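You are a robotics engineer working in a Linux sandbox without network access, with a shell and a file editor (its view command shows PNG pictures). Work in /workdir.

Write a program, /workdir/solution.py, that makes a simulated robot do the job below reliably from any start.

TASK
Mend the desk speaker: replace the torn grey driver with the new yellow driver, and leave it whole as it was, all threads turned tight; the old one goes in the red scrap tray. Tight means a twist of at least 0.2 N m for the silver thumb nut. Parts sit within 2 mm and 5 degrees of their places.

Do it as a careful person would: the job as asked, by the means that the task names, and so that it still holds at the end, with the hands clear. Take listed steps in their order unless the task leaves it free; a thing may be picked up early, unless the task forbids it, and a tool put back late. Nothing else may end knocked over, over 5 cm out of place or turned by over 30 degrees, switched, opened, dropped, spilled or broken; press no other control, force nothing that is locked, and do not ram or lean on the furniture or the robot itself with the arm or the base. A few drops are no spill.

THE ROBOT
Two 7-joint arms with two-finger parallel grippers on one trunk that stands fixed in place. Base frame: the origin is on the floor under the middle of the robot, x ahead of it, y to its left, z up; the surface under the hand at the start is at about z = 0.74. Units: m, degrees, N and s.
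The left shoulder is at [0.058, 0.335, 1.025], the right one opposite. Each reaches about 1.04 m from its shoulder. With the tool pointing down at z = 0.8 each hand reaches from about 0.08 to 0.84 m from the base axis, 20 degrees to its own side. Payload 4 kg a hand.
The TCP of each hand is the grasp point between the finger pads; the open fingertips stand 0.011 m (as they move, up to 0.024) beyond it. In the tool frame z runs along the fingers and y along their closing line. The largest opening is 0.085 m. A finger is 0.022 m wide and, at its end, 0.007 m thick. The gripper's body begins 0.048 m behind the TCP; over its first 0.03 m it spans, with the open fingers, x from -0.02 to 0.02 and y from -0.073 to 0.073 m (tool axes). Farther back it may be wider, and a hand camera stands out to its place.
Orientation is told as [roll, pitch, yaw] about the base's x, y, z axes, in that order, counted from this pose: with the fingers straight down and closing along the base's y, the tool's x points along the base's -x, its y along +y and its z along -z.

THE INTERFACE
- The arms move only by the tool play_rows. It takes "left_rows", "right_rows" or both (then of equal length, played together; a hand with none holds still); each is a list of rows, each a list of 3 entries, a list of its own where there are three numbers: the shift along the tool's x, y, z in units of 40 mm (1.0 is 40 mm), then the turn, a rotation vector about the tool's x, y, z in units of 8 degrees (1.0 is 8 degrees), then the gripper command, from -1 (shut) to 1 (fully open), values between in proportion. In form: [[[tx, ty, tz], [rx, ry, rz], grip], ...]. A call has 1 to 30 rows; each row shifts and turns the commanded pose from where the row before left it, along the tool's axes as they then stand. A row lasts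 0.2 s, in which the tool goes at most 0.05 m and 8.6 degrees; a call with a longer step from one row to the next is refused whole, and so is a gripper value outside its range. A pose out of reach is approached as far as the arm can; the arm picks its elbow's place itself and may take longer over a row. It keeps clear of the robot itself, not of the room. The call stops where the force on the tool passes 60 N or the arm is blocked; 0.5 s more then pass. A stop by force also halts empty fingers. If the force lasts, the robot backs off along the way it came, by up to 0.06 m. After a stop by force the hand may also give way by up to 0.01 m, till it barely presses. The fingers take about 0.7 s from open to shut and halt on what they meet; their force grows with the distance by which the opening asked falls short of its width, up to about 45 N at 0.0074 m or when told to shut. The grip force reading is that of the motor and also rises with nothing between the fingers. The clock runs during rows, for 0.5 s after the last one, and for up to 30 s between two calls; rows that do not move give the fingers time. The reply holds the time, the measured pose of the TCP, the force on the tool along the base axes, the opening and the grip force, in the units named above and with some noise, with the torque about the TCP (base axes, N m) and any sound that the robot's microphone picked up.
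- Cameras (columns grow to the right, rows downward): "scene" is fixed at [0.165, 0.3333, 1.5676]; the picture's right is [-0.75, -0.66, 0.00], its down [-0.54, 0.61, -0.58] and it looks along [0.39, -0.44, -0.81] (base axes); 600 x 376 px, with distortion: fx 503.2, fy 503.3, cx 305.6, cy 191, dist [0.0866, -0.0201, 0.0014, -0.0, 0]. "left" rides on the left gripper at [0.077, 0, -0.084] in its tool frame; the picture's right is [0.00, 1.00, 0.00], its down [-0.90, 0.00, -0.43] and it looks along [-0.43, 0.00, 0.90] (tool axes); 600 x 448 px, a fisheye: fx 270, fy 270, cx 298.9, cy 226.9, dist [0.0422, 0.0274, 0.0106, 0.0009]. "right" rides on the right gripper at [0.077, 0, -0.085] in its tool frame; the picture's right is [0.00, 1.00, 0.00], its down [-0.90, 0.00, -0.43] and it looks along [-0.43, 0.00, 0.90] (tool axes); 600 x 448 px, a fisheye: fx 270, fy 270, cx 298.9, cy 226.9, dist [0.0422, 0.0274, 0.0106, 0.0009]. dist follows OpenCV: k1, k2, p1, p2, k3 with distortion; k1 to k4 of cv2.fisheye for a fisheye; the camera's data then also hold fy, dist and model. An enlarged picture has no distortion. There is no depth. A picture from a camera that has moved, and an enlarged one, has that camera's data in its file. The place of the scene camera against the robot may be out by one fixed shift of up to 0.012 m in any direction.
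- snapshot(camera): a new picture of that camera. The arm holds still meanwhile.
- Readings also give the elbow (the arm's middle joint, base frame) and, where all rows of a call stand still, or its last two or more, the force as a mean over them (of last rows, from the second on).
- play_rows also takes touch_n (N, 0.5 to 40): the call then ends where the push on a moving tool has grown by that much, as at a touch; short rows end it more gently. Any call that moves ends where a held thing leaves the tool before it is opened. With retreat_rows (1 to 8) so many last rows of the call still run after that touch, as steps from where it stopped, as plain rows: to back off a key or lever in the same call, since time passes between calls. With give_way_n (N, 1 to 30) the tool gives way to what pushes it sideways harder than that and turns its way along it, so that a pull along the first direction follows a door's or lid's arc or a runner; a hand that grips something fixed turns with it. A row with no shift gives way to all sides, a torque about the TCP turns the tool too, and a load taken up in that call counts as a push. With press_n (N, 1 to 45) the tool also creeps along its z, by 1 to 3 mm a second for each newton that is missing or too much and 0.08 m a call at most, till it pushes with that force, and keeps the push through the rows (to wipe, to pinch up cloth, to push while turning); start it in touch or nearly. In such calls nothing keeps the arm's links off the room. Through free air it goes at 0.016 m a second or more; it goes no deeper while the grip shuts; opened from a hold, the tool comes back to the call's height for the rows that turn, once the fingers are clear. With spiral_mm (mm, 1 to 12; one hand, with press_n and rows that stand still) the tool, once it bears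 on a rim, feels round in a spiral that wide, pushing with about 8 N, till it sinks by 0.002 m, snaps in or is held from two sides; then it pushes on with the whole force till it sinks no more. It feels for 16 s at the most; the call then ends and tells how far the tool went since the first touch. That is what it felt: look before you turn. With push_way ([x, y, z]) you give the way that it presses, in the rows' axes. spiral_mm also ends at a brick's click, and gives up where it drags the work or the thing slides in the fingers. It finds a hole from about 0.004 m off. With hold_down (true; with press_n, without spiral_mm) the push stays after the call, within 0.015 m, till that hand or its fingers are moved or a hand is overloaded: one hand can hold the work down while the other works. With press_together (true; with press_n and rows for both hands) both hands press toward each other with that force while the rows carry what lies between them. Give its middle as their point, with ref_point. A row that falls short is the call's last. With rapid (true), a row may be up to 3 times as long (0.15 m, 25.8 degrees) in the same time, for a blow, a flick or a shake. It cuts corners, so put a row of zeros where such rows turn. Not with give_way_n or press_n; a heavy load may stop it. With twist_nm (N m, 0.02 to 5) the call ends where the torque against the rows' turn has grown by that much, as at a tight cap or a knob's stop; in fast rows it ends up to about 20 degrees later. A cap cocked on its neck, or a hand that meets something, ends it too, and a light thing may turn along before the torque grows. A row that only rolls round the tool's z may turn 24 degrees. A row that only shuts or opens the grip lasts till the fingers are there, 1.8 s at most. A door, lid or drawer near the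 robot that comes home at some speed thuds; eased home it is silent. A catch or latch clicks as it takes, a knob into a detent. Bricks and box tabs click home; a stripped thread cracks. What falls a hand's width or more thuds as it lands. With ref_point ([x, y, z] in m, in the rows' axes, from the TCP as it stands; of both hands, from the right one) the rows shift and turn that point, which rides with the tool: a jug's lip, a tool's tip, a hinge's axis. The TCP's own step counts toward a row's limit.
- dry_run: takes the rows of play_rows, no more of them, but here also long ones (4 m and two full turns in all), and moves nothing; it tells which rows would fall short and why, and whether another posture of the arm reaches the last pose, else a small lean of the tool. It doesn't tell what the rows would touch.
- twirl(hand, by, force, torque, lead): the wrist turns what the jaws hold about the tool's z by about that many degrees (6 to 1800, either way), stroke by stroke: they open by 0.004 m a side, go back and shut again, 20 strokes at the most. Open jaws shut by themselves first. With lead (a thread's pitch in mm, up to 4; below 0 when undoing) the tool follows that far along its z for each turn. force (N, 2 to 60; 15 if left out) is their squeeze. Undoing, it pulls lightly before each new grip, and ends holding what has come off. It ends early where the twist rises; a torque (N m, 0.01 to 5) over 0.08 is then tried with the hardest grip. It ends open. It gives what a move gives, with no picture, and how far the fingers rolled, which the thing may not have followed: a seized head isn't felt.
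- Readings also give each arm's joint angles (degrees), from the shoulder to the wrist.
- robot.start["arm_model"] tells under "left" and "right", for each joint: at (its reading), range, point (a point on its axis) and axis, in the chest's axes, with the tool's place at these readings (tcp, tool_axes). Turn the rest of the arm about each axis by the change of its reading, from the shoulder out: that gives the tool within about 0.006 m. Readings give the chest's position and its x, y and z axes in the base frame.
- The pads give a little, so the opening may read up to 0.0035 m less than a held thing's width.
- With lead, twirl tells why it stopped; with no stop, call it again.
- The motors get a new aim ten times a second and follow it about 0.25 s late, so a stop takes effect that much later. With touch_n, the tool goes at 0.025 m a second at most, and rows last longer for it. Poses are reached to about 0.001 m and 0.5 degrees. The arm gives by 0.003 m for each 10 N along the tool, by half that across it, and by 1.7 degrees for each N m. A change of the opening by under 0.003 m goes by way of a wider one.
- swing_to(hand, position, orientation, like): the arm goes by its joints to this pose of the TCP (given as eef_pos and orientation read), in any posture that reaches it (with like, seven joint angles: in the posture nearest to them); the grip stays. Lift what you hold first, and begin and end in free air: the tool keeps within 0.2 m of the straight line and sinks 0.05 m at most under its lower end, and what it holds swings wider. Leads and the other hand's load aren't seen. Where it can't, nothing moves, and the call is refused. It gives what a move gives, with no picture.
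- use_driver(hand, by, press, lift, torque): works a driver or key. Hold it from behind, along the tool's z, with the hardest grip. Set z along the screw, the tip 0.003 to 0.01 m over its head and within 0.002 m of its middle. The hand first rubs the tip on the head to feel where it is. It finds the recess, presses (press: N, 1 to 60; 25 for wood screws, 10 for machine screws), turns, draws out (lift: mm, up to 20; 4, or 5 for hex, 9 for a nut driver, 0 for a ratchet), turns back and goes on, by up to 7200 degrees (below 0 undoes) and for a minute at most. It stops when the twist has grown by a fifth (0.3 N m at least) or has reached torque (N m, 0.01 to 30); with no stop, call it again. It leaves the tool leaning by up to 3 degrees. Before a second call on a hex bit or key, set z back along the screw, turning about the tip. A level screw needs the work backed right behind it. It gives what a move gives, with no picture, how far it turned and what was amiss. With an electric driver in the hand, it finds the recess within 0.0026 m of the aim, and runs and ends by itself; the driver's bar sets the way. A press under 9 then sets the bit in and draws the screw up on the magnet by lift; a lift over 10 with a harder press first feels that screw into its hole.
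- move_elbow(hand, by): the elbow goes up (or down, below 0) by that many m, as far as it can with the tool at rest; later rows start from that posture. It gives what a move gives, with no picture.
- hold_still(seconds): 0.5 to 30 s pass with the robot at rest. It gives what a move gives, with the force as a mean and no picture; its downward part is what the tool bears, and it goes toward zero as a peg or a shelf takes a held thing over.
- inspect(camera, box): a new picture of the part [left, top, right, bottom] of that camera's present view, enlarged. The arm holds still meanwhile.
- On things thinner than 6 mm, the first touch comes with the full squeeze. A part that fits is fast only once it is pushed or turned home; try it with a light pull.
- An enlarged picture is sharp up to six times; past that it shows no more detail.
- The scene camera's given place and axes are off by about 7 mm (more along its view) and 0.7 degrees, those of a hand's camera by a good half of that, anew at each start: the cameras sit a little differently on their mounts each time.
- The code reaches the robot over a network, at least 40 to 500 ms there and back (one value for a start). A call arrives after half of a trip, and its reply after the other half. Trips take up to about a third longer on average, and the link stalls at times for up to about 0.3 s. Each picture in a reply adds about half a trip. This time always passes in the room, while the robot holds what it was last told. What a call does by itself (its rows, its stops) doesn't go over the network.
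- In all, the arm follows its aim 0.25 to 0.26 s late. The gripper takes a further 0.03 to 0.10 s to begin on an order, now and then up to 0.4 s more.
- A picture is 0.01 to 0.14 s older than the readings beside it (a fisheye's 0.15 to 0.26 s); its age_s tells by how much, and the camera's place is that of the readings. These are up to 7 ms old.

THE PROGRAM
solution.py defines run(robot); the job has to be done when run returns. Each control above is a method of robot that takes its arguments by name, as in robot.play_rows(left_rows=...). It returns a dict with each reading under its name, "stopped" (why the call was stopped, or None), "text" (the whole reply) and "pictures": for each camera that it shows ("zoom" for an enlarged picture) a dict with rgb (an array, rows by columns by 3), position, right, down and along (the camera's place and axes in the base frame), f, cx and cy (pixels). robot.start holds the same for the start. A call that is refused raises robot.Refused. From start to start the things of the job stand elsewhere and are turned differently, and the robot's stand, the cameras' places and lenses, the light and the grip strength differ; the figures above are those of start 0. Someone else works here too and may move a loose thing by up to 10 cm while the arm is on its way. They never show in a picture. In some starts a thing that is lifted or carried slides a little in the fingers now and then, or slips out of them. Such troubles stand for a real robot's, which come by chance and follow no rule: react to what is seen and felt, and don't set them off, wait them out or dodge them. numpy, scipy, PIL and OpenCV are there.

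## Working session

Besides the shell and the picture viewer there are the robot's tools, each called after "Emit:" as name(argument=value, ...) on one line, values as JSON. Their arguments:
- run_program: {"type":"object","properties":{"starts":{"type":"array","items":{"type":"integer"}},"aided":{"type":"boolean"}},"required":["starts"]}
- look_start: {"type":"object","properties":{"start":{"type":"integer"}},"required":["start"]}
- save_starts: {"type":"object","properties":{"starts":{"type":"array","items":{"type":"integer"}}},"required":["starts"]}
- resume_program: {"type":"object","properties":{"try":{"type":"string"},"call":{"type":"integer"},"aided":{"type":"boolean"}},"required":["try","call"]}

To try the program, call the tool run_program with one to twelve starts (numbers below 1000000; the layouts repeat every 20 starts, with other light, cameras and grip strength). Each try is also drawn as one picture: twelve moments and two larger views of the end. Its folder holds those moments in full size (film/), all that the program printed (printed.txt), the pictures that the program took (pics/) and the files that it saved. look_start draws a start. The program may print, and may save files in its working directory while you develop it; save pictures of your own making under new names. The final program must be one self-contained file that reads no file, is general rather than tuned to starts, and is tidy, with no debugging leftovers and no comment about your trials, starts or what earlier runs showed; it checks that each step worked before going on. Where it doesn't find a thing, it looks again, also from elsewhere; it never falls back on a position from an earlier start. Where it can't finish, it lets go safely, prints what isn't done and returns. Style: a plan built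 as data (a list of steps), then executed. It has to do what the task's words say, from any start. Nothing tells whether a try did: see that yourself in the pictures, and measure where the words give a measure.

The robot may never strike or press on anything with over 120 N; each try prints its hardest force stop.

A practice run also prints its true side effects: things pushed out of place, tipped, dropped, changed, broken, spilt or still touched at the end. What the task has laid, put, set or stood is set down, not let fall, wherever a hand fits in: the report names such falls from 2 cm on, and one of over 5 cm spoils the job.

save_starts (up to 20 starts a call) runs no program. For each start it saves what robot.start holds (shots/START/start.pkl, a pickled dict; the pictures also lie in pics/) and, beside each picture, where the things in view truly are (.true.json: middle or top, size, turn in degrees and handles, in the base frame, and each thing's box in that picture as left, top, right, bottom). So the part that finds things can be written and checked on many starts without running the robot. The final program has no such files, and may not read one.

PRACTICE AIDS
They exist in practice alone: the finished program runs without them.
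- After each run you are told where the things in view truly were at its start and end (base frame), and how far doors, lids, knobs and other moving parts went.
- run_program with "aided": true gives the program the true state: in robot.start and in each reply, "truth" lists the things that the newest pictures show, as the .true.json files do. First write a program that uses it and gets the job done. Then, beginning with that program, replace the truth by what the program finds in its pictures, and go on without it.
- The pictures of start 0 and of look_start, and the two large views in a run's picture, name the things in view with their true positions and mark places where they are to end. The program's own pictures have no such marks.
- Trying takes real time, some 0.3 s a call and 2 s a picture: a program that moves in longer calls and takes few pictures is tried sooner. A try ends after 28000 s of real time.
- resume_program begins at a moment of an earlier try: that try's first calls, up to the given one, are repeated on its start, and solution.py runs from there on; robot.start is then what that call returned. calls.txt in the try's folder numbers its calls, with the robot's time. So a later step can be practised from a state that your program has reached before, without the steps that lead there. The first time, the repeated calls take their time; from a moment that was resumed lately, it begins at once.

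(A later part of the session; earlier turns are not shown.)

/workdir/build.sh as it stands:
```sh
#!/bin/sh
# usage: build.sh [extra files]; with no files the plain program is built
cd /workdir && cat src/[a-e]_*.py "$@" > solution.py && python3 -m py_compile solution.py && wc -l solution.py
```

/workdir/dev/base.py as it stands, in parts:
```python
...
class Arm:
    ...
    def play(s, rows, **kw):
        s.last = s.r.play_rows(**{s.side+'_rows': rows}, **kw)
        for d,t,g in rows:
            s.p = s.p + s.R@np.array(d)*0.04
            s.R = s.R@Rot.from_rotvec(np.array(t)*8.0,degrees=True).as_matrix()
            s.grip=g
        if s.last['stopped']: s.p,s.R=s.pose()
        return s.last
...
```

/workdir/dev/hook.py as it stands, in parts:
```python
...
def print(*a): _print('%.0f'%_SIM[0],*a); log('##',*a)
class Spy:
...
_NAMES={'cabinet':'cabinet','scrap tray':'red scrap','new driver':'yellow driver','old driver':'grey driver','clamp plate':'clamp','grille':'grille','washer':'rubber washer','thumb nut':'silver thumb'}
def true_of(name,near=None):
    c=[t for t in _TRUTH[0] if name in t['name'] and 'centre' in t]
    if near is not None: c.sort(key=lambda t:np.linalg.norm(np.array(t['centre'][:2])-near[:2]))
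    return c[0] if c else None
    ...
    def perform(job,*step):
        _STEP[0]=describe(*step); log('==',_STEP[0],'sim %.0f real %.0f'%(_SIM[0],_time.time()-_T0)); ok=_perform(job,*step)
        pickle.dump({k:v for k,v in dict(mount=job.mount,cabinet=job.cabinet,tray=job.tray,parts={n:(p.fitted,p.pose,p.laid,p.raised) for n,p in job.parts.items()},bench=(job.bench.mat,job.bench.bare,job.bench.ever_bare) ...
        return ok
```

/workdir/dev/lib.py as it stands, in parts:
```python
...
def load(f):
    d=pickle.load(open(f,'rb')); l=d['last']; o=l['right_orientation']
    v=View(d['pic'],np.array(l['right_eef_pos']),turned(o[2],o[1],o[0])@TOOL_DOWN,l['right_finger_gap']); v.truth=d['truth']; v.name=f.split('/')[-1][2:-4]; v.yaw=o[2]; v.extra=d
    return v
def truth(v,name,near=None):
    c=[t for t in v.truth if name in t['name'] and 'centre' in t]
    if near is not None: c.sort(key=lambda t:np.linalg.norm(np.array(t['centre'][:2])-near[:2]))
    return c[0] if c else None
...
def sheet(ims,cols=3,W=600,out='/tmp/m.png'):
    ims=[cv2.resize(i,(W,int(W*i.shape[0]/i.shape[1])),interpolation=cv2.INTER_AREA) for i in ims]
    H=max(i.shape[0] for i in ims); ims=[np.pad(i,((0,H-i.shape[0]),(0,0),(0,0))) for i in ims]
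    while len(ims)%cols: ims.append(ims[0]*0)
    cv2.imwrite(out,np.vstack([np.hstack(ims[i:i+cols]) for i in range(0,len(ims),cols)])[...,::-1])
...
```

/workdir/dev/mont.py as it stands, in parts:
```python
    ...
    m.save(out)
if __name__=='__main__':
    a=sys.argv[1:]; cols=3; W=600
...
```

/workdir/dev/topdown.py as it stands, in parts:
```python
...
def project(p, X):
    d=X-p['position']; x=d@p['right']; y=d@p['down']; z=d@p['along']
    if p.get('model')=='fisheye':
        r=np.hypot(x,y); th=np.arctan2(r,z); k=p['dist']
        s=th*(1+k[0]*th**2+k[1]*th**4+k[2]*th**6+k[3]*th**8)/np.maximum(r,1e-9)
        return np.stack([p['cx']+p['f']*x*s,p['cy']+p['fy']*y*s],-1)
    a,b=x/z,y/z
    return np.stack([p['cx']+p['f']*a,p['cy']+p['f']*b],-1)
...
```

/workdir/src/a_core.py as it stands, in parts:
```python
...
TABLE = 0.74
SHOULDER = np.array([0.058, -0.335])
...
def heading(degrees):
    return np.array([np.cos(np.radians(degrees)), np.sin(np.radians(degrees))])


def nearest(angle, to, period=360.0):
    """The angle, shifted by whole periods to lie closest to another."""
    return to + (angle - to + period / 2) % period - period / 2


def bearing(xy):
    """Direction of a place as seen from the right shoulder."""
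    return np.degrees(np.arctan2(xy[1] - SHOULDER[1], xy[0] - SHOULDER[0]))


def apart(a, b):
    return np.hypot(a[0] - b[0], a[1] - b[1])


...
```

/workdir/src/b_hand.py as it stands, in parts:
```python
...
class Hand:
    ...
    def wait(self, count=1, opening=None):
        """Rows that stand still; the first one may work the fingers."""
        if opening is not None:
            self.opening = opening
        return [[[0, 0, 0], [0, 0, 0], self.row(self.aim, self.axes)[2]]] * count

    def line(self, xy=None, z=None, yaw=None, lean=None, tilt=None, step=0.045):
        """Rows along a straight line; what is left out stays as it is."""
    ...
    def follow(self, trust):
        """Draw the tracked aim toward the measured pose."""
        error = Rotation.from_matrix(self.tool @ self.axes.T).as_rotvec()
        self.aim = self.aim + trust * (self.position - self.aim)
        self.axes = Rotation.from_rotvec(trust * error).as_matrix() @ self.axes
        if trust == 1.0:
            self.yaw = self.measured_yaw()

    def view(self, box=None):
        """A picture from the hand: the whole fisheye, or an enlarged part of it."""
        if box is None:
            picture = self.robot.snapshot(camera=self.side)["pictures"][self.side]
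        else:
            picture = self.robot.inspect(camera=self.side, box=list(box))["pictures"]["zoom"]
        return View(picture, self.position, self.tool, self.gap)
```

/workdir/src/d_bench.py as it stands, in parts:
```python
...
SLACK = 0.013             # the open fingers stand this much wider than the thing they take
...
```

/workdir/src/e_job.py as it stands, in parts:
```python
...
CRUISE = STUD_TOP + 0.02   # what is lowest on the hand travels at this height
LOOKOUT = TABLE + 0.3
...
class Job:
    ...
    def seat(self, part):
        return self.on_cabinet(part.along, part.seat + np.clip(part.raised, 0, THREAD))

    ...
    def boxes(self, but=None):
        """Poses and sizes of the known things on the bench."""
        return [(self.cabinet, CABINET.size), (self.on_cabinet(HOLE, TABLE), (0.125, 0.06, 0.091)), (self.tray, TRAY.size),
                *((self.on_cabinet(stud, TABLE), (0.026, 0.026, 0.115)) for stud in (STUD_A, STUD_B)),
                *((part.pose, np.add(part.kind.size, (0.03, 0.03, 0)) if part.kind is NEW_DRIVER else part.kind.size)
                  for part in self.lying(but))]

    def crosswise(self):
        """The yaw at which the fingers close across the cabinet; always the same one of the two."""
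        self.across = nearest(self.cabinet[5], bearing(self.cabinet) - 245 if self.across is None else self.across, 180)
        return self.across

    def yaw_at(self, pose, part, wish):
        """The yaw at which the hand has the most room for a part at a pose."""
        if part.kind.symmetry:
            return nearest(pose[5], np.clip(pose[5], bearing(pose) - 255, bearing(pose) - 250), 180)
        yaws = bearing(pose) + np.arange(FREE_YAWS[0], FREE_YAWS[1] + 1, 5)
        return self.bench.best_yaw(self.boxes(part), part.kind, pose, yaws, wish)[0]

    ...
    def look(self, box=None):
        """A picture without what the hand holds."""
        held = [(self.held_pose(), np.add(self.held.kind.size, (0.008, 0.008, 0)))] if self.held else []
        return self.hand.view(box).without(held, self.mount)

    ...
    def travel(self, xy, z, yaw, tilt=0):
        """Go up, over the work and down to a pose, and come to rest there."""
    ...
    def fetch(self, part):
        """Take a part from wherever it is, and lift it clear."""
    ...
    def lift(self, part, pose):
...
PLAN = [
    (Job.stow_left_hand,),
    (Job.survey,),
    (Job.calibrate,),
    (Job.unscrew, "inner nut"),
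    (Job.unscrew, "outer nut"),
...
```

View /workdir/runs/036_start235/film.png

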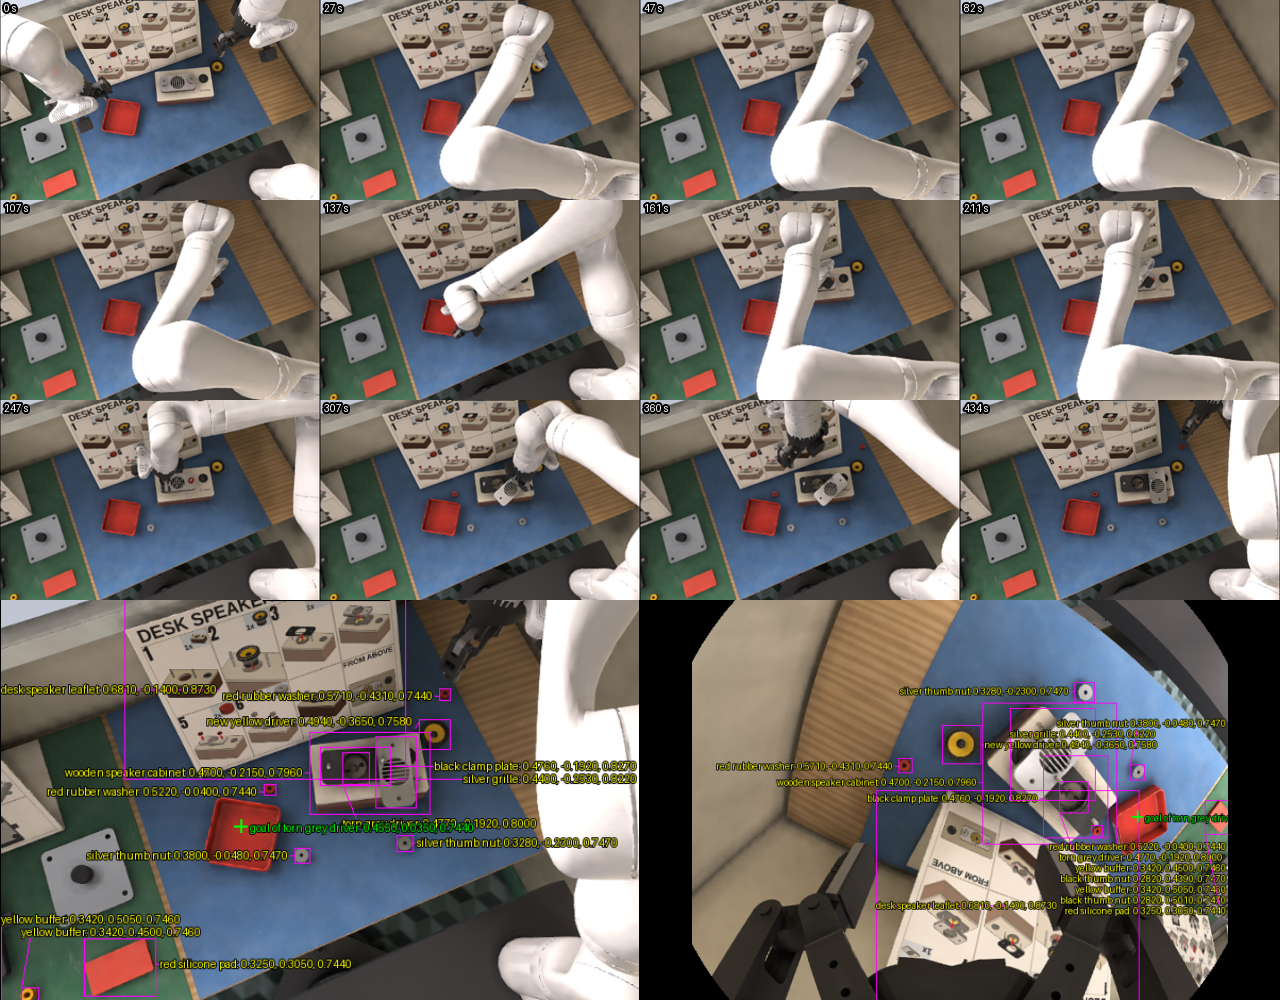

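```bash
cd /workdir; tail -130 runs/036_start235/calls.txt | cut -c1-170 | head -100; ls runs/036_start235/pics | wc -l
```

```text
106 268.4 s play_rows
107 270.6 s play_rows
108 270.7 s snapshot
109 274.7 s play_rows
110 276.6 s play_rows
111 278.0 s play_rows
112 281.4 s play_rows
113 281.5 s inspect
114 282.5 s play_rows
115 283.7 s play_rows
116 284.9 s play_rows
117 287.1 s play_rows
118 287.2 s snapshot
119 291.2 s play_rows
120 293.3 s play_rows
121 294.7 s play_rows
122 297.9 s play_rows
123 298.0 s inspect
124 299.1 s play_rows
125 300.3 s play_rows
126 302.0 s play_rows
127 304.6 s play_rows
128 304.6 s snapshot
129 306.2 s play_rows
130 307.2 s play_rows
131 310.7 s play_rows
132 310.8 s snapshot
133 312.3 s play_rows
134 312.4 s snapshot
135 312.7 s inspect
136 313.6 s inspect
137 314.3 s inspect
138 315.4 s inspect
139 316.5 s inspect
140 317.3 s inspect
141 317.8 s inspect
142 318.7 s inspect
143 323.2 s play_rows
144 323.3 s snapshot
145 323.4 s inspect
146 323.8 s inspect
147 324.5 s inspect
148 325.1 s inspect
149 326.2 s inspect
150 326.7 s inspect
151 327.5 s inspect
152 331.6 s play_rows
153 331.7 s snapshot
154 331.9 s inspect
155 332.2 s inspect
156 332.6 s inspect
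157 333.6 s inspect
158 334.3 s inspect
159 334.8 s inspect
160 335.7 s inspect
161 339.0 s play_rows
162 339.1 s snapshot
163 339.3 s inspect
164 339.6 s inspect
165 339.9 s inspect
166 340.3 s inspect
167 341.2 s inspect
168 341.8 s inspect
169 342.4 s inspect
170 342.8 s inspect
171 343.7 s inspect
172 347.1 s play_rows
173 347.2 s snapshot
174 347.5 s inspect
175 347.8 s inspect
176 348.1 s inspect
177 348.4 s inspect
178 349.3 s inspect
179 349.8 s inspect
180 350.7 s inspect
181 351.2 s inspect
182 352.1 s inspect
183 355.9 s play_rows
184 356.0 s snapshot
185 356.1 s inspect
186 356.4 s inspect
187 356.7 s inspect
188 357.1 s inspect
189 358.1 s inspect
190 358.7 s inspect
191 360.0 s inspect
192 360.9 s inspect
193 364.4 s inspect
194 364.8 s inspect
195 365.8 s inspect
196 370.0 s play_rows
197 370.1 s snapshot
198 370.3 s inspect
199 373.0 s play_rows
200 375.8 s play_rows
201 377.7 s play_rows
202 378.7 s play_rows
203 382.2 s play_rows
204 382.3 s snapshot
205 386.5 s play_rows
184
```

```bash
cd /workdir; cat > dev/exp037.py <<'E'


ATTEMPTS=3
def fling(job,part,rng):
    h=job.hand; seat=job.seat(part)
    job.travel(seat,CRUISE+part.drop,job.crosswise())
    while True:
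        way=heading(rng.uniform(0,360)); end=seat[:2]+0.17*way
        if .3<end[0]<.58 and apart(end,SHOULDER)>.3: break
    yaw=np.clip(h.yaw+rng.uniform(-70,70),bearing(end)-340,bearing(end)-170)
    rows=h.line(end,yaw=yaw,step=rng.uniform(.02,.04))
    k=int(rng.uniform(0,.5)*len(rows)); h.opening=part.width+0.02; g=h.wait()[0][2]
    rows=[[r[0],r[1],r[2] if i<k else g] for i,r in enumerate(rows)]
    h.play(rows+h.wait(6)); job.held=None
def ring_views(job,tag):
    h=job.hand; h.opening=0.085; c=job.cabinet
    for a in (180,225,270,315,0,45,90,135):
        eye=c[:2]+0.19*heading(bearing(c)+a)
        rel=np.clip(nearest(a+180,-250),-345,-160); yaw=bearing(eye)+rel
        xy=eye+0.077*heading(yaw); d=apart(xy,SHOULDER)
        xy=SHOULDER+(xy-SHOULDER)*np.clip(d,.3,.68)/d; xy[1]=max(xy[1],-.45)
        job.travel(xy,TABLE+np.interp(xy[0],[.42,.55],[.22,.3]),bearing(xy)+rel)
        v=h.view(tag=tag+'_w')
        p=v.project(c[:3]+(0,0,.04),job.mount); lo=np.clip(p-160,0,[280,128]).astype(int)
        h.view([int(lo[0]),int(lo[1]),int(lo[0])+320,int(lo[1])+320],tag=tag+'_z')
def run(robot):
    job=Job(robot); h=job.hand; rng=np.random.default_rng(int(abs(robot.start['right_eef_pos'][1])*1e4))
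    for step in PLAN[:7]:
        if not perform(job,*step): return
    order=['grille','clamp plate']
    if rng.random()<.5: perform(job,Job.remove,'grille'); order=order[::-1]
    n=0
    for name in order:
        part=job.parts[name]
        try:
            job.fetch(part)
            for r in range(3):
                fling(job,part,rng); n+=1
                ring_views(job,'%s%d'%(name[:5],n))
                job.travel(job.cabinet,LOOKOUT,bearing(job.cabinet)-270); job.look()
                t=true_of(_NAMES[name]); print('DROP',name,t and (t['centre'],t['yaw'],t['tilt']))
                pickle.dump(dict(boxes=job.boxes(part),tray=job.tray,parts={k:(p.fitted,p.pose,p.laid) for k,p in job.parts.items()},bench=(job.bench.mat,job.bench.bare,job.bench.ever_bare)),open('d_%s%d.pkl'%(name[:5],n),'wb'))
                part.fitted=False; part.lost=True
                if not t or 10<t['tilt']<170 or r==2: break
                pose=np.array([*t['centre'][:2],t['centre'][2]-part.kind.size[2]/2,0,0,t['yaw']])
                yaw=job.yaw_at(pose,part,0); h.opening=part.width+SLACK
                job.travel(pose,CRUISE+.024,yaw); h.play(h.line(z=pose[2]+part.drop,step=.005),touch_n=6)
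                job.lift(part,pose)
        except (Trouble,robot.Refused) as e:
            print('trouble',e); job.held=None; h.follow(1.0); h.play(h.wait(1,.085))
E
./build.sh dev/hook.py dev/exp037.py
```

```text
1505 solution.py
```

Emit:
run_program(starts=[0,1,2,3,4,5,6,7,9,11,12,14], aided=true)

```text
start 0: the program ran to its end; ended at 465 s after 230 calls; force stops 0; side effects: sp cabinet is still touched; picture: runs/037_start0/film.png
truly, at the start (base frame, m): wooden speaker cabinet middle [0.513, -0.054, 0.796], turned -93.0 degrees; new yellow driver middle [0.542, -0.27, 0.758], turned -107.0 degrees; black clamp plate middle [0.514, -0.03, 0.82], turned -93.0 degrees; silver grille middle [0.514, -0.03, 0.826], turned -93.0 degrees; red rubber washer middle [0.516, 0.017, 0.835], turned -93.0 degrees; red rubber washer middle [0.511, -0.077, 0.835], turned -93.0 degrees; silver thumb nut middle [0.516, 0.017, 0.847], turned -93.0 degrees; silver thumb nut middle [0.511, -0.077, 0.847], turned -93.0 degrees; torn grey driver middle [0.514, -0.03, 0.8], turned -93.0 degrees; scrap top [0.61, 0.205, 0.744], turned -90.0 degrees; red scrap tray middle [0.61, 0.205, 0.755], turned -90.0 degrees; desk speaker leaflet middle [0.716, -0.103, 0.873], turned -89.0 degrees; red silicone pad middle [0.425, 0.405, 0.744], turned 0.0 degrees; press plate middle [0.595, 0.415, 0.757], turned -90.0 degrees; yellow buffer middle [0.442, 0.55, 0.746], turned -90.0 degrees; black thumb nut middle [0.382, 0.539, 0.747], turned -90.0 degrees
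truly, at the end (base frame, m): wooden speaker cabinet middle [0.519, -0.053, 0.796], turned -96.0 degrees; new yellow driver middle [0.542, -0.27, 0.758], turned -107.0 degrees; black clamp plate middle [0.432, -0.015, 0.751], turned -96.0 degrees; silver grille middle [0.421, -0.004, 0.745], turned -95.0 degrees; red rubber washer middle [0.509, 0.14, 0.744], turned 16.0 degrees; red rubber washer middle [0.461, 0.141, 0.744], turned -92.0 degrees; silver thumb nut middle [0.38, -0.14, 0.747], turned 164.0 degrees; silver thumb nut middle [0.369, -0.079, 0.747], turned 4.0 degrees; torn grey driver middle [0.521, -0.029, 0.8], turned -96.0 degrees; scrap top [0.61, 0.205, 0.744], turned -90.0 degrees; red scrap tray middle [0.61, 0.205, 0.755], turned -90.0 degrees; desk speaker leaflet middle [0.716, -0.103, 0.873], turned -89.0 degrees; red silicone pad middle [0.425, 0.405, 0.744], turned 0.0 degrees; black thumb nut middle [0.382, 0.539, 0.747], turned -90.0 degrees; yellow buffer middle [0.442, 0.55, 0.746], turned -90.0 degrees; black thumb nut middle [0.382, 0.601, 0.747], turned -90.0 degrees
360 DROP clamp plate ([0.514, -0.032, 0.82], -93.0, 0)
404 DROP clamp plate ([0.484, -0.002, 0.818], -81.0, 7)
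410 trouble the fingers haven't closed on the clamp plate
455 DROP grille ([0.421, -0.004, 0.745], -95.0, 0)
463 trouble the fingers haven't closed on the grille

start 1: the program ran to its end; ended at 397 s after 194 calls; force stops 0; side effects: none; picture: runs/037_start1/film.png
truly, at the start (base frame, m): wooden speaker cabinet middle [0.435, -0.152, 0.796], turned -135.0 degrees; new yellow driver middle [0.447, -0.336, 0.758], turned -103.0 degrees; black clamp plate middle [0.452, -0.135, 0.82], turned -135.0 degrees; silver grille middle [0.452, -0.135, 0.826], turned -135.0 degrees; red rubber washer middle [0.486, -0.102, 0.835], turned -135.0 degrees; red rubber washer middle [0.419, -0.169, 0.835], turned -135.0 degrees; silver thumb nut middle [0.486, -0.102, 0.847], turned -135.0 degrees; silver thumb nut middle [0.419, -0.169, 0.847], turned -135.0 degrees; torn grey driver middle [0.452, -0.135, 0.8], turned -135.0 degrees; scrap top [0.51, 0.105, 0.744], turned -90.0 degrees; red scrap tray middle [0.51, 0.105, 0.755], turned -90.0 degrees; desk speaker leaflet middle [0.671, -0.181, 0.873], turned -91.0 degrees; press plate middle [0.495, 0.315, 0.757], turned -90.0 degrees; red silicone pad middle [0.325, 0.305, 0.744], turned 0.0 degrees
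truly, at the end (base frame, m): wooden speaker cabinet middle [0.437, -0.152, 0.796], turned -136.0 degrees; new yellow driver middle [0.447, -0.336, 0.758], turned -103.0 degrees; black clamp plate middle [0.4, -0.058, 0.742], turned -136.0 degrees; silver grille middle [0.544, -0.015, 0.745], turned 85.0 degrees; red rubber washer middle [0.27, -0.02, 0.744], turned -156.0 degrees; red rubber washer middle [0.33, -0.26, 0.744], turned 59.0 degrees; silver thumb nut middle [0.289, -0.09, 0.747], turned -35.0 degrees; silver thumb nut middle [0.499, -0.228, 0.747], turned -95.0 degrees; torn grey driver middle [0.454, -0.135, 0.8], turned -136.0 degrees; scrap top [0.509, 0.108, 0.744], turned -89.0 degrees; red scrap tray middle [0.509, 0.108, 0.755], turned -89.0 degrees; desk speaker leaflet middle [0.675, -0.182, 0.873], turned -92.0 degrees; yellow buffer middle [0.342, 0.45, 0.746], turned -90.0 degrees; black thumb nut middle [0.282, 0.439, 0.747], turned -90.0 degrees; yellow buffer middle [0.342, 0.505, 0.746], turned -90.0 degrees; black thumb nut middle [0.282, 0.501, 0.747], turned -90.0 degrees
334 DROP grille ([0.544, -0.015, 0.745], 85.0, 180)
343 trouble the fingers haven't closed on the grille
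387 DROP clamp plate ([0.4, -0.058, 0.742], -136.0, 0)
395 trouble the fingers haven't closed on the clamp plate

start 2: the program ran to its end; ended at 555 s after 250 calls; force stops 0; side effects: sp grille on the floor; picture: runs/037_start2/film.png
truly, at the start (base frame, m): wooden speaker cabinet middle [0.449, -0.02, 0.796], turned -101.0 degrees; new yellow driver middle [0.476, -0.258, 0.758], turned -97.0 degrees; black clamp plate middle [0.453, 0.003, 0.82], turned -101.0 degrees; silver grille middle [0.453, 0.003, 0.826], turned -101.0 degrees; red rubber washer middle [0.462, 0.05, 0.835], turned -101.0 degrees; red rubber washer middle [0.445, -0.043, 0.835], turned -101.0 degrees; silver thumb nut middle [0.462, 0.05, 0.847], turned -101.0 degrees; silver thumb nut middle [0.445, -0.043, 0.847], turned -101.0 degrees; torn grey driver middle [0.453, 0.003, 0.8], turned -101.0 degrees; scrap top [0.56, 0.205, 0.744], turned -90.0 degrees; red scrap tray middle [0.56, 0.205, 0.755], turned -90.0 degrees; desk speaker leaflet middle [0.727, -0.121, 0.873], turned -94.0 degrees; press plate middle [0.545, 0.415, 0.757], turned -90.0 degrees; red silicone pad middle [0.375, 0.405, 0.744], turned 0.0 degrees
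truly, at the end (base frame, m): wooden speaker cabinet middle [0.449, -0.021, 0.796], turned -100.0 degrees; new yellow driver middle [0.476, -0.258, 0.758], turned -97.0 degrees; black clamp plate middle [0.456, -0.064, 0.824], turned -91.0 degrees; silver grille middle [0.328, 0.084, 0.004], turned -46.0 degrees; red rubber washer middle [0.451, 0.161, 0.744], turned 41.0 degrees; red rubber washer middle [0.46, -0.16, 0.744], turned -55.0 degrees; silver thumb nut middle [0.558, 0.088, 0.747], turned -15.0 degrees; silver thumb nut middle [0.457, 0.003, 0.826], turned -88.0 degrees; torn grey driver middle [0.453, 0.003, 0.8], turned -100.0 degrees; scrap top [0.56, 0.205, 0.744], turned -90.0 degrees; red silicone pad middle [0.375, 0.405, 0.744], turned 0.0 degrees; black thumb nut middle [0.332, 0.539, 0.747], turned -90.0 degrees; desk speaker leaflet middle [0.727, -0.121, 0.873], turned -94.0 degrees; yellow buffer middle [0.392, 0.55, 0.746], turned -90.0 degrees; black thumb nut middle [0.332, 0.601, 0.747], turned -90.0 degrees; red scrap tray middle [0.56, 0.205, 0.755], turned -90.0 degrees
396 DROP grille ([0.474, 0.029, 0.826], -81.0, 0)
448 DROP grille ([0.328, 0.084, 0.004], -46.0, 180)
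501 DROP grille ([0.328, 0.084, 0.004], -46.0, 180)
554 DROP clamp plate ([0.456, -0.064, 0.824], -91.0, 11)

start 3: the program ran to its end; ended at 483 s after 258 calls; force stops 0; side effects: none; picture: runs/037_start3/film.png
truly, at the start (base frame, m): wooden speaker cabinet middle [0.49, -0.166, 0.796], turned -91.0 degrees; new yellow driver middle [0.516, -0.3, 0.758], turned -82.0 degrees; black clamp plate middle [0.49, -0.142, 0.82], turned -91.0 degrees; silver grille middle [0.49, -0.142, 0.826], turned -91.0 degrees; red rubber washer middle [0.491, -0.095, 0.835], turned -91.0 degrees; red rubber washer middle [0.489, -0.189, 0.835], turned -91.0 degrees; silver thumb nut middle [0.491, -0.095, 0.847], turned -91.0 degrees; silver thumb nut middle [0.489, -0.189, 0.847], turned -91.0 degrees; torn grey driver middle [0.49, -0.142, 0.8], turned -91.0 degrees; scrap top [0.487, 0.077, 0.744], turned -170.0 degrees; red scrap tray middle [0.487, 0.077, 0.755], turned -170.0 degrees; desk speaker leaflet middle [0.687, -0.079, 0.873], turned -87.0 degrees; press plate middle [0.495, 0.365, 0.757], turned -90.0 degrees; red silicone pad middle [0.325, 0.355, 0.744], turned 0.0 degrees
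truly, at the end (base frame, m): wooden speaker cabinet middle [0.489, -0.167, 0.796], turned -88.0 degrees; new yellow driver middle [0.516, -0.3, 0.758], turned -82.0 degrees; black clamp plate middle [0.502, -0.2, 0.82], turned -109.0 degrees; silver grille middle [0.413, -0.152, 0.765], turned -88.0 degrees; red rubber washer middle [0.38, 0.05, 0.744], turned -90.0 degrees; red rubber washer middle [0.461, -0.381, 0.744], turned -92.0 degrees; silver thumb nut middle [0.349, -0.18, 0.747], turned -54.0 degrees; silver thumb nut middle [0.399, -0.308, 0.747], turned -144.0 degrees; torn grey driver middle [0.488, -0.143, 0.8], turned -88.0 degrees; scrap top [0.487, 0.077, 0.744], turned -170.0 degrees; desk speaker leaflet middle [0.687, -0.079, 0.873], turned -87.0 degrees; black thumb nut middle [0.282, 0.489, 0.747], turned -90.0 degrees; red silicone pad middle [0.325, 0.355, 0.744], turned 0.0 degrees; yellow buffer middle [0.342, 0.5, 0.746], turned -90.0 degrees; black thumb nut middle [0.282, 0.551, 0.747], turned -90.0 degrees; yellow buffer middle [0.342, 0.555, 0.746], turned -90.0 degrees
358 DROP clamp plate ([0.488, -0.144, 0.82], -88.0, 0)
399 DROP clamp plate ([0.504, -0.075, 0.813], -82.0, 9)
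441 DROP clamp plate ([0.503, -0.199, 0.82], -110.0, 0)
483 DROP grille ([0.413, -0.152, 0.765], -88.0, 51)

start 4: the program ran to its end; ended at 335 s after 158 calls; force stops 0; side effects: none; picture: runs/037_start4/film.png
truly, at the start (base frame, m): wooden speaker cabinet middle [0.438, -0.02, 0.796], turned -68.0 degrees; new yellow driver middle [0.549, -0.202, 0.758], turned -79.0 degrees; black clamp plate middle [0.429, 0.002, 0.82], turned -68.0 degrees; silver grille middle [0.429, 0.002, 0.826], turned -68.0 degrees; red rubber washer middle [0.411, 0.045, 0.835], turned -68.0 degrees; red rubber washer middle [0.446, -0.042, 0.835], turned -68.0 degrees; silver thumb nut middle [0.411, 0.045, 0.847], turned -68.0 degrees; silver thumb nut middle [0.446, -0.042, 0.847], turned -68.0 degrees; torn grey driver middle [0.429, 0.002, 0.8], turned -68.0 degrees; scrap top [0.56, 0.205, 0.744], turned -90.0 degrees; red scrap tray middle [0.56, 0.205, 0.755], turned -90.0 degrees; press plate middle [0.545, 0.415, 0.757], turned -90.0 degrees; red silicone pad middle [0.375, 0.405, 0.744], turned 0.0 degrees; desk speaker leaflet middle [0.742, 0.012, 0.873], turned -92.0 degrees
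truly, at the end (base frame, m): wooden speaker cabinet middle [0.439, -0.02, 0.796], turned -68.0 degrees; new yellow driver middle [0.549, -0.202, 0.758], turned -79.0 degrees; black clamp plate middle [0.431, 0.003, 0.82], turned -67.0 degrees; silver grille middle [0.427, -0.034, 0.837], turned -46.0 degrees; red rubber washer middle [0.321, 0.11, 0.744], turned -90.0 degrees; red rubber washer middle [0.571, -0.1, 0.744], turned -38.0 degrees; silver thumb nut middle [0.32, -0.09, 0.747], turned -4.0 degrees; silver thumb nut middle [0.548, -0.03, 0.747], turned 13.0 degrees; torn grey driver middle [0.43, 0.003, 0.8], turned -68.0 degrees; scrap top [0.56, 0.205, 0.744], turned -90.0 degrees; red scrap tray middle [0.56, 0.205, 0.755], turned -90.0 degrees; desk speaker leaflet middle [0.742, 0.012, 0.873], turned -92.0 degrees; red silicone pad middle [0.375, 0.405, 0.744], turned 0.0 degrees; black thumb nut middle [0.332, 0.539, 0.747], turned -90.0 degrees; yellow buffer middle [0.392, 0.55, 0.746], turned -90.0 degrees; black thumb nut middle [0.332, 0.601, 0.747], turned -90.0 degrees
330 DROP grille ([0.427, -0.034, 0.836], -42.0, 35)
334 trouble the fingers met something over the clamp plate

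start 5: the program ran to its end; ended at 474 s after 248 calls; force stops 0; side effects: none; picture: runs/037_start5/film.png
truly, at the start (base frame, m): wooden speaker cabinet middle [0.386, -0.219, 0.796], turned -65.0 degrees; new yellow driver middle [0.512, -0.338, 0.758], turned -90.0 degrees; black clamp plate middle [0.375, -0.197, 0.82], turned -65.0 degrees; silver grille middle [0.375, -0.197, 0.826], turned -65.0 degrees; red rubber washer middle [0.355, -0.155, 0.835], turned -65.0 degrees; red rubber washer middle [0.396, -0.24, 0.835], turned -65.0 degrees; silver thumb nut middle [0.355, -0.155, 0.847], turned -65.0 degrees; silver thumb nut middle [0.396, -0.24, 0.847], turned -65.0 degrees; torn grey driver middle [0.375, -0.197, 0.8], turned -65.0 degrees; scrap top [0.428, 0.063, 0.744], turned 55.0 degrees; desk speaker leaflet middle [0.668, -0.147, 0.873], turned -88.0 degrees; red scrap tray middle [0.428, 0.063, 0.755], turned 55.0 degrees
truly, at the end (base frame, m): wooden speaker cabinet middle [0.383, -0.218, 0.796], turned -62.0 degrees; new yellow driver middle [0.512, -0.338, 0.758], turned -90.0 degrees; black clamp plate middle [0.365, -0.147, 0.834], turned -47.0 degrees; silver grille middle [0.418, -0.045, 0.754], turned -41.0 degrees; red rubber washer middle [0.249, -0.09, 0.744], turned -71.0 degrees; red rubber washer middle [0.34, -0.37, 0.744], turned -138.0 degrees; silver thumb nut middle [0.409, -0.062, 0.749], turned 27.0 degrees; silver thumb nut middle [0.4, -0.38, 0.747], turned -45.0 degrees; torn grey driver middle [0.372, -0.197, 0.8], turned -62.0 degrees; scrap top [0.429, 0.065, 0.744], turned 55.0 degrees; black thumb nut middle [0.282, 0.489, 0.747], turned -90.0 degrees; red silicone pad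 middle [0.325, 0.355, 0.744], turned 0.0 degrees; yellow buffer middle [0.342, 0.5, 0.746], turned -90.0 degrees; desk speaker leaflet middle [0.668, -0.147, 0.873], turned -88.0 degrees; black thumb nut middle [0.282, 0.551, 0.747], turned -90.0 degrees; yellow buffer middle [0.342, 0.555, 0.746], turned -90.0 degrees
343 DROP grille ([0.498, -0.15, 0.745], -73.0, 180)
386 DROP grille ([0.507, -0.182, 0.745], -47.0, 0)
431 DROP grille ([0.381, -0.194, 0.849], -61.0, 52)
474 DROP clamp plate ([0.365, -0.147, 0.834], -47.0, 50)

start 6: the program ran to its end; ended at 401 s after 204 calls; force stops 0; side effects: none; picture: runs/037_start6/film.png
truly, at the start (base frame, m): wooden speaker cabinet middle [0.45, -0.242, 0.796], turned -116.0 degrees; new yellow driver middle [0.474, -0.383, 0.758], turned -101.0 degrees; black clamp plate middle [0.461, -0.22, 0.82], turned -116.0 degrees; silver grille middle [0.461, -0.22, 0.826], turned -116.0 degrees; red rubber washer middle [0.481, -0.178, 0.835], turned -116.0 degrees; red rubber washer middle [0.44, -0.263, 0.835], turned -116.0 degrees; silver thumb nut middle [0.481, -0.178, 0.847], turned -116.0 degrees; silver thumb nut middle [0.44, -0.263, 0.847], turned -116.0 degrees; torn grey driver middle [0.461, -0.22, 0.8], turned -116.0 degrees; scrap top [0.462, -0.03, 0.744], turned -17.0 degrees; red scrap tray middle [0.462, -0.03, 0.755], turned -17.0 degrees; red silicone pad middle [0.325, 0.255, 0.744], turned 0.0 degrees; desk speaker leaflet middle [0.688, -0.155, 0.873], turned -93.0 degrees; press plate middle [0.495, 0.265, 0.757], turned -90.0 degrees
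truly, at the end (base frame, m): wooden speaker cabinet middle [0.452, -0.241, 0.796], turned -112.0 degrees; new yellow driver middle [0.474, -0.384, 0.758], turned -101.0 degrees; black clamp plate middle [0.516, -0.247, 0.774], turned -114.0 degrees; silver grille middle [0.526, -0.31, 0.745], turned -123.0 degrees; red rubber washer middle [0.34, 0.011, 0.744], turned -97.0 degrees; red rubber washer middle [0.46, -0.471, 0.744], turned -91.0 degrees; silver thumb nut middle [0.278, -0.081, 0.747], turned 15.0 degrees; silver thumb nut middle [0.343, -0.058, 0.747], turned -45.0 degrees; torn grey driver middle [0.46, -0.219, 0.8], turned -112.0 degrees; scrap top [0.462, -0.03, 0.744], turned -17.0 degrees; desk speaker leaflet middle [0.688, -0.155, 0.873], turned -93.0 degrees; red scrap tray middle [0.462, -0.03, 0.755], turned -17.0 degrees; yellow buffer middle [0.342, 0.4, 0.746], turned -90.0 degrees; yellow buffer middle [0.342, 0.455, 0.746], turned -90.0 degrees; black thumb nut middle [0.282, 0.389, 0.747], turned -90.0 degrees; black thumb nut middle [0.282, 0.451, 0.747], turned -90.0 degrees
349 DROP clamp plate ([0.467, -0.236, 0.838], -112.0, 25)
392 DROP grille ([0.526, -0.31, 0.745], -123.0, 0)
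399 trouble the fingers haven't closed on the grille

start 7: the program ran to its end; ended at 427 s after 194 calls; force stops 0; side effects: none; picture: runs/037_start7/film.png
truly, at the start (base frame, m): wooden speaker cabinet middle [0.409, -0.09, 0.796], turned -100.0 degrees; new yellow driver middle [0.48, -0.182, 0.758], turned -77.0 degrees; black clamp plate middle [0.413, -0.066, 0.82], turned -100.0 degrees; silver grille middle [0.413, -0.066, 0.826], turned -100.0 degrees; red rubber washer middle [0.422, -0.02, 0.835], turned -100.0 degrees; red rubber washer middle [0.405, -0.113, 0.835], turned -100.0 degrees; silver thumb nut middle [0.422, -0.02, 0.847], turned -100.0 degrees; silver thumb nut middle [0.405, -0.113, 0.847], turned -100.0 degrees; torn grey driver middle [0.413, -0.066, 0.8], turned -100.0 degrees; scrap top [0.431, 0.127, 0.744], turned 103.0 degrees; red scrap tray middle [0.431, 0.127, 0.755], turned 103.0 degrees; desk speaker leaflet middle [0.686, -0.084, 0.873], turned -101.0 degrees
truly, at the end (base frame, m): wooden speaker cabinet middle [0.408, -0.09, 0.796], turned -100.0 degrees; new yellow driver middle [0.48, -0.183, 0.758], turned -77.0 degrees; black clamp plate middle [0.527, -0.06, 0.753], turned -60.0 degrees; silver grille middle [0.505, -0.088, 0.748], turned -103.0 degrees; red rubber washer middle [0.504, -0.076, 0.745], turned -6.0 degrees; red rubber washer middle [0.479, -0.279, 0.744], turned -83.0 degrees; silver thumb nut middle [0.319, 0.109, 0.747], turned 44.0 degrees; silver thumb nut middle [0.311, 0.041, 0.747], turned -34.0 degrees; torn grey driver middle [0.412, -0.066, 0.8], turned -100.0 degrees; scrap top [0.431, 0.127, 0.744], turned 103.0 degrees; desk speaker leaflet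 middle [0.692, -0.084, 0.873], turned -101.0 degrees; red scrap tray middle [0.431, 0.127, 0.755], turned 103.0 degrees; red silicone pad middle [0.375, 0.455, 0.744], turned 0.0 degrees; black thumb nut middle [0.332, 0.589, 0.747], turned -90.0 degrees; yellow buffer middle [0.392, 0.6, 0.746], turned -90.0 degrees; press plate middle [0.545, 0.465, 0.757], turned -90.0 degrees
356 DROP grille ([0.504, -0.088, 0.748], -102.0, 3)
365 trouble the fingers haven't closed on the grille
415 DROP clamp plate ([0.526, -0.072, 0.752], -61.0, 8)
425 trouble the fingers haven't closed on the clamp plate

start 9: the program ran to its end; ended at 581 s after 314 calls; force stops 0; side effects: none; picture: runs/037_start9/film.png
truly, at the start (base frame, m): wooden speaker cabinet middle [0.391, -0.182, 0.796], turned -130.0 degrees; new yellow driver middle [0.46, -0.327, 0.758], turned -82.0 degrees; black clamp plate middle [0.407, -0.163, 0.82], turned -130.0 degrees; silver grille middle [0.407, -0.163, 0.826], turned -130.0 degrees; red rubber washer middle [0.437, -0.128, 0.835], turned -130.0 degrees; red rubber washer middle [0.376, -0.199, 0.835], turned -130.0 degrees; silver thumb nut middle [0.437, -0.127, 0.847], turned -130.0 degrees; silver thumb nut middle [0.376, -0.199, 0.847], turned -130.0 degrees; torn grey driver middle [0.407, -0.163, 0.8], turned -130.0 degrees; scrap top [0.445, 0.035, 0.744], turned 33.0 degrees; desk speaker leaflet middle [0.673, -0.222, 0.873], turned -94.0 degrees; red scrap tray middle [0.445, 0.035, 0.755], turned 33.0 degrees
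truly, at the end (base frame, m): wooden speaker cabinet middle [0.389, -0.183, 0.796], turned -129.0 degrees; new yellow driver middle [0.46, -0.331, 0.758], turned -84.0 degrees; black clamp plate middle [0.449, -0.164, 0.817], turned -144.0 degrees; silver grille middle [0.475, -0.265, 0.745], turned 146.0 degrees; red rubber washer middle [0.31, 0.069, 0.744], turned -88.0 degrees; red rubber washer middle [0.34, -0.329, 0.744], turned -125.0 degrees; silver thumb nut middle [0.518, -0.039, 0.747], turned -115.0 degrees; silver thumb nut middle [0.506, -0.223, 0.747], turned -97.0 degrees; torn grey driver middle [0.404, -0.164, 0.8], turned -129.0 degrees; scrap top [0.445, 0.035, 0.744], turned 33.0 degrees; black thumb nut middle [0.282, 0.439, 0.747], turned -90.0 degrees; yellow buffer middle [0.342, 0.45, 0.746], turned -90.0 degrees; black thumb nut middle [0.282, 0.501, 0.747], turned -90.0 degrees; yellow buffer middle [0.342, 0.505, 0.746], turned -90.0 degrees; desk speaker leaflet middle [0.673, -0.222, 0.873], turned -94.0 degrees; red silicone pad middle [0.325, 0.305, 0.744], turned 0.0 degrees
351 DROP grille ([0.405, -0.163, 0.826], -130.0, 0)
397 DROP grille ([0.405, -0.164, 0.826], -129.0, 0)
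442 DROP grille ([0.475, -0.265, 0.745], 146.0, 0)
488 DROP clamp plate ([0.404, -0.164, 0.82], -130.0, 0)
534 DROP clamp plate ([0.404, -0.164, 0.82], -129.0, 0)
580 DROP clamp plate ([0.449, -0.164, 0.817], -144.0, 7)

start 11: the program ran to its end; ended at 477 s after 251 calls; force stops 0; side effects: none; picture: runs/037_start11/film.png
truly, at the start (base frame, m): wooden speaker cabinet middle [0.393, -0.134, 0.796], turned -140.0 degrees; new yellow driver middle [0.374, -0.346, 0.758], turned -113.0 degrees; black clamp plate middle [0.412, -0.118, 0.82], turned -140.0 degrees; silver grille middle [0.412, -0.118, 0.826], turned -140.0 degrees; red rubber washer middle [0.447, -0.088, 0.835], turned -140.0 degrees; red rubber washer middle [0.376, -0.149, 0.835], turned -140.0 degrees; silver thumb nut middle [0.447, -0.088, 0.847], turned -140.0 degrees; silver thumb nut middle [0.376, -0.149, 0.847], turned -140.0 degrees; torn grey driver middle [0.412, -0.118, 0.8], turned -140.0 degrees; scrap top [0.51, 0.105, 0.744], turned -90.0 degrees; red scrap tray middle [0.51, 0.105, 0.755], turned -90.0 degrees; desk speaker leaflet middle [0.681, -0.184, 0.873], turned -87.0 degrees; press plate middle [0.495, 0.315, 0.757], turned -90.0 degrees; red silicone pad middle [0.325, 0.305, 0.744], turned 0.0 degrees
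truly, at the end (base frame, m): wooden speaker cabinet middle [0.394, -0.129, 0.796], turned -137.0 degrees; new yellow driver middle [0.374, -0.346, 0.758], turned -113.0 degrees; black clamp plate middle [0.391, -0.222, 0.769], turned 43.0 degrees; silver grille middle [0.499, -0.069, 0.767], turned -47.0 degrees; red rubber washer middle [0.399, 0.11, 0.744], turned -139.0 degrees; red rubber washer middle [0.378, 0.061, 0.744], turned -106.0 degrees; silver thumb nut middle [0.489, 0.0, 0.747], turned -55.0 degrees; silver thumb nut middle [0.536, -0.171, 0.747], turned 96.0 degrees; torn grey driver middle [0.412, -0.113, 0.8], turned -139.0 degrees; scrap top [0.51, 0.105, 0.744], turned -90.0 degrees; yellow buffer middle [0.342, 0.45, 0.746], turned -90.0 degrees; black thumb nut middle [0.282, 0.439, 0.747], turned -90.0 degrees; yellow buffer middle [0.342, 0.505, 0.746], turned -90.0 degrees; black thumb nut middle [0.282, 0.501, 0.747], turned -90.0 degrees; red silicone pad middle [0.325, 0.305, 0.744], turned 0.0 degrees; desk speaker leaflet middle [0.681, -0.184, 0.873], turned -87.0 degrees
340 DROP grille ([0.412, -0.114, 0.826], -137.0, 0)
384 DROP grille ([0.462, -0.093, 0.833], -82.0, 40)
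429 DROP clamp plate ([0.507, -0.209, 0.751], -139.0, 172)
476 DROP clamp plate ([0.391, -0.222, 0.769], 43.0, 72)

start 12: the program ran to its end; ended at 527 s after 284 calls; force stops 0; side effects: none; picture: runs/037_start12/film.png
truly, at the start (base frame, m): wooden speaker cabinet middle [0.392, -0.186, 0.796], turned -140.0 degrees; new yellow driver middle [0.449, -0.421, 0.758], turned -90.0 degrees; black clamp plate middle [0.41, -0.171, 0.82], turned -140.0 degrees; silver grille middle [0.41, -0.171, 0.826], turned -140.0 degrees; red rubber washer middle [0.446, -0.14, 0.835], turned -140.0 degrees; red rubber washer middle [0.374, -0.201, 0.835], turned -140.0 degrees; silver thumb nut middle [0.446, -0.14, 0.847], turned -140.0 degrees; silver thumb nut middle [0.374, -0.201, 0.847], turned -140.0 degrees; torn grey driver middle [0.41, -0.171, 0.8], turned -140.0 degrees; scrap top [0.51, 0.005, 0.744], turned -90.0 degrees; red scrap tray middle [0.51, 0.005, 0.755], turned -90.0 degrees; press plate middle [0.495, 0.215, 0.757], turned -90.0 degrees; red silicone pad middle [0.325, 0.205, 0.744], turned 0.0 degrees; desk speaker leaflet middle [0.683, -0.196, 0.873], turned -90.0 degrees; yellow buffer middle [0.342, 0.35, 0.746], turned -90.0 degrees; black thumb nut middle [0.282, 0.339, 0.747], turned -90.0 degrees
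truly, at the end (base frame, m): wooden speaker cabinet middle [0.391, -0.186, 0.796], turned -138.0 degrees; new yellow driver middle [0.449, -0.421, 0.758], turned -90.0 degrees; black clamp plate middle [0.443, -0.196, 0.816], turned -157.0 degrees; silver grille middle [0.48, -0.246, 0.75], turned -162.0 degrees; red rubber washer middle [0.27, -0.121, 0.744], turned 94.0 degrees; red rubber washer middle [0.521, -0.211, 0.745], turned 136.0 degrees; silver thumb nut middle [0.389, 0.051, 0.747], turned -44.0 degrees; silver thumb nut middle [0.36, -0.34, 0.747], turned -136.0 degrees; torn grey driver middle [0.409, -0.17, 0.8], turned -139.0 degrees; scrap top [0.51, 0.005, 0.744], turned -90.0 degrees; yellow buffer middle [0.342, 0.405, 0.746], turned -90.0 degrees; black thumb nut middle [0.282, 0.401, 0.747], turned -90.0 degrees; yellow buffer middle [0.342, 0.35, 0.746], turned -90.0 degrees; black thumb nut middle [0.282, 0.339, 0.747], turned -90.0 degrees; desk speaker leaflet middle [0.683, -0.196, 0.873], turned -90.0 degrees; red scrap tray middle [0.51, 0.005, 0.755], turned -90.0 degrees
350 DROP grille ([0.438, -0.164, 0.826], -136.0, 0)
394 DROP grille ([0.409, -0.17, 0.826], -138.0, 0)
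438 DROP grille ([0.48, -0.246, 0.75], -162.0, 5)
483 DROP clamp plate ([0.408, -0.17, 0.826], -138.0, 9)
527 DROP clamp plate ([0.443, -0.196, 0.816], -157.0, 15)

start 14: the program ran to its end; ended at 452 s after 247 calls; force stops 0; side effects: none; picture: runs/037_start14/film.png
truly, at the start (base frame, m): wooden speaker cabinet middle [0.403, -0.348, 0.796], turned -68.0 degrees; new yellow driver middle [0.453, -0.466, 0.758], turned -91.0 degrees; black clamp plate middle [0.394, -0.325, 0.82], turned -68.0 degrees; silver grille middle [0.394, -0.325, 0.826], turned -68.0 degrees; red rubber washer middle [0.377, -0.282, 0.835], turned -68.0 degrees; red rubber washer middle [0.412, -0.369, 0.835], turned -68.0 degrees; silver thumb nut middle [0.377, -0.282, 0.847], turned -68.0 degrees; silver thumb nut middle [0.412, -0.369, 0.847], turned -68.0 degrees; torn grey driver middle [0.394, -0.325, 0.8], turned -68.0 degrees; scrap top [0.419, -0.073, 0.744], turned 180.0 degrees; red scrap tray middle [0.419, -0.073, 0.755], turned 180.0 degrees; red silicone pad middle [0.325, 0.205, 0.744], turned 0.0 degrees; press plate middle [0.495, 0.215, 0.757], turned -90.0 degrees; desk speaker leaflet middle [0.646, -0.244, 0.873], turned -78.0 degrees
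truly, at the end (base frame, m): wooden speaker cabinet middle [0.403, -0.348, 0.796], turned -66.0 degrees; new yellow driver middle [0.454, -0.468, 0.758], turned -93.0 degrees; black clamp plate middle [0.45, -0.368, 0.817], turned -90.0 degrees; silver grille middle [0.322, -0.435, 0.745], turned -99.0 degrees; red rubber washer middle [0.309, -0.2, 0.744], turned -99.0 degrees; red rubber washer middle [0.4, -0.541, 0.744], turned -94.0 degrees; silver thumb nut middle [0.45, -0.181, 0.747], turned -65.0 degrees; silver thumb nut middle [0.33, -0.159, 0.747], turned 66.0 degrees; torn grey driver middle [0.393, -0.327, 0.8], turned -66.0 degrees; scrap top [0.419, -0.073, 0.744], turned 180.0 degrees; yellow buffer middle [0.342, 0.405, 0.746], turned -90.0 degrees; black thumb nut middle [0.282, 0.401, 0.747], turned -90.0 degrees; yellow buffer middle [0.342, 0.35, 0.746], turned -90.0 degrees; black thumb nut middle [0.282, 0.339, 0.747], turned -90.0 degrees; desk speaker leaflet middle [0.646, -0.244, 0.873], turned -78.0 degrees; red scrap tray middle [0.419, -0.073, 0.755], turned 180.0 degrees
306 remove grille: stopped in row 7 (right hand): the held thing left the tool; the commanded pose is now the measured one
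357 remove grille: the grille can't be found
403 remove grille: the fingers met something over the grille
444 DROP clamp plate ([0.45, -0.368, 0.817], -90.0, 11)
450 trouble the fingers met something over the grille
```

```bash
cd /workdir/dev; cat > ds.py <<'E'
from lib import *
def samples(run='037'):
    out=[]
    for d in sorted(glob.glob(f'/workdir/runs/{run}_*/d_*.pkl')):
        r,tag=d.rsplit('/',1)[0],d.rsplit('/',1)[1][2:-4]
        out.append((r,tag))
    return out
def sample(r,tag,which='w'):
    vs=[load(f) for f in sorted(glob.glob(f'{r}/z_*_{tag}_{which}.pkl'))]
    D=pickle.load(open(f'{r}/d_{tag}.pkl','rb'))
    name='grille' if tag.startswith('grill') else 'clamp'
    t=None
    for v in vs: t=truth(v,name) or t
    return vs,D,t
def crop(v,c,r=0.11,W=220):
    m=v.extra['mount']; p=v.project(np.array(c),m); s=r*v.data['f']/np.linalg.norm(v.eye(m)-c)
    M=np.array([[W/2/s,0,W/2-p[0]*W/2/s],[0,W/2/s,W/2-p[1]*W/2/s]])
    return cv2.warpAffine(v.data['rgb'],M,(W,W),flags=cv2.INTER_CUBIC),M
if __name__=='__main__':
    ims=[]
    for r,tag in samples():
        vs,D,t=sample(r,tag,'z')
        if not t or t['centre'][2]<.7 or (t['tilt']==0 and abs(t['centre'][2]-.823)<.004 and 0): continue
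        if t['tilt']==0 and t['centre'][2]>.81: continue
        c=np.array(t['centre']); v=min(vs,key=lambda v:apart(v.position,c))
        im,_=crop(v,c,W=250); cv2.putText(im,'%s %s %d'%(r.split('start')[1],tag,t['tilt']),(3,14),0,.5,(0,255,0),1); ims.append(im)
    print(len(ims)); sheet(ims,6,250)
E
python3 ds.py
```

```text
25
```

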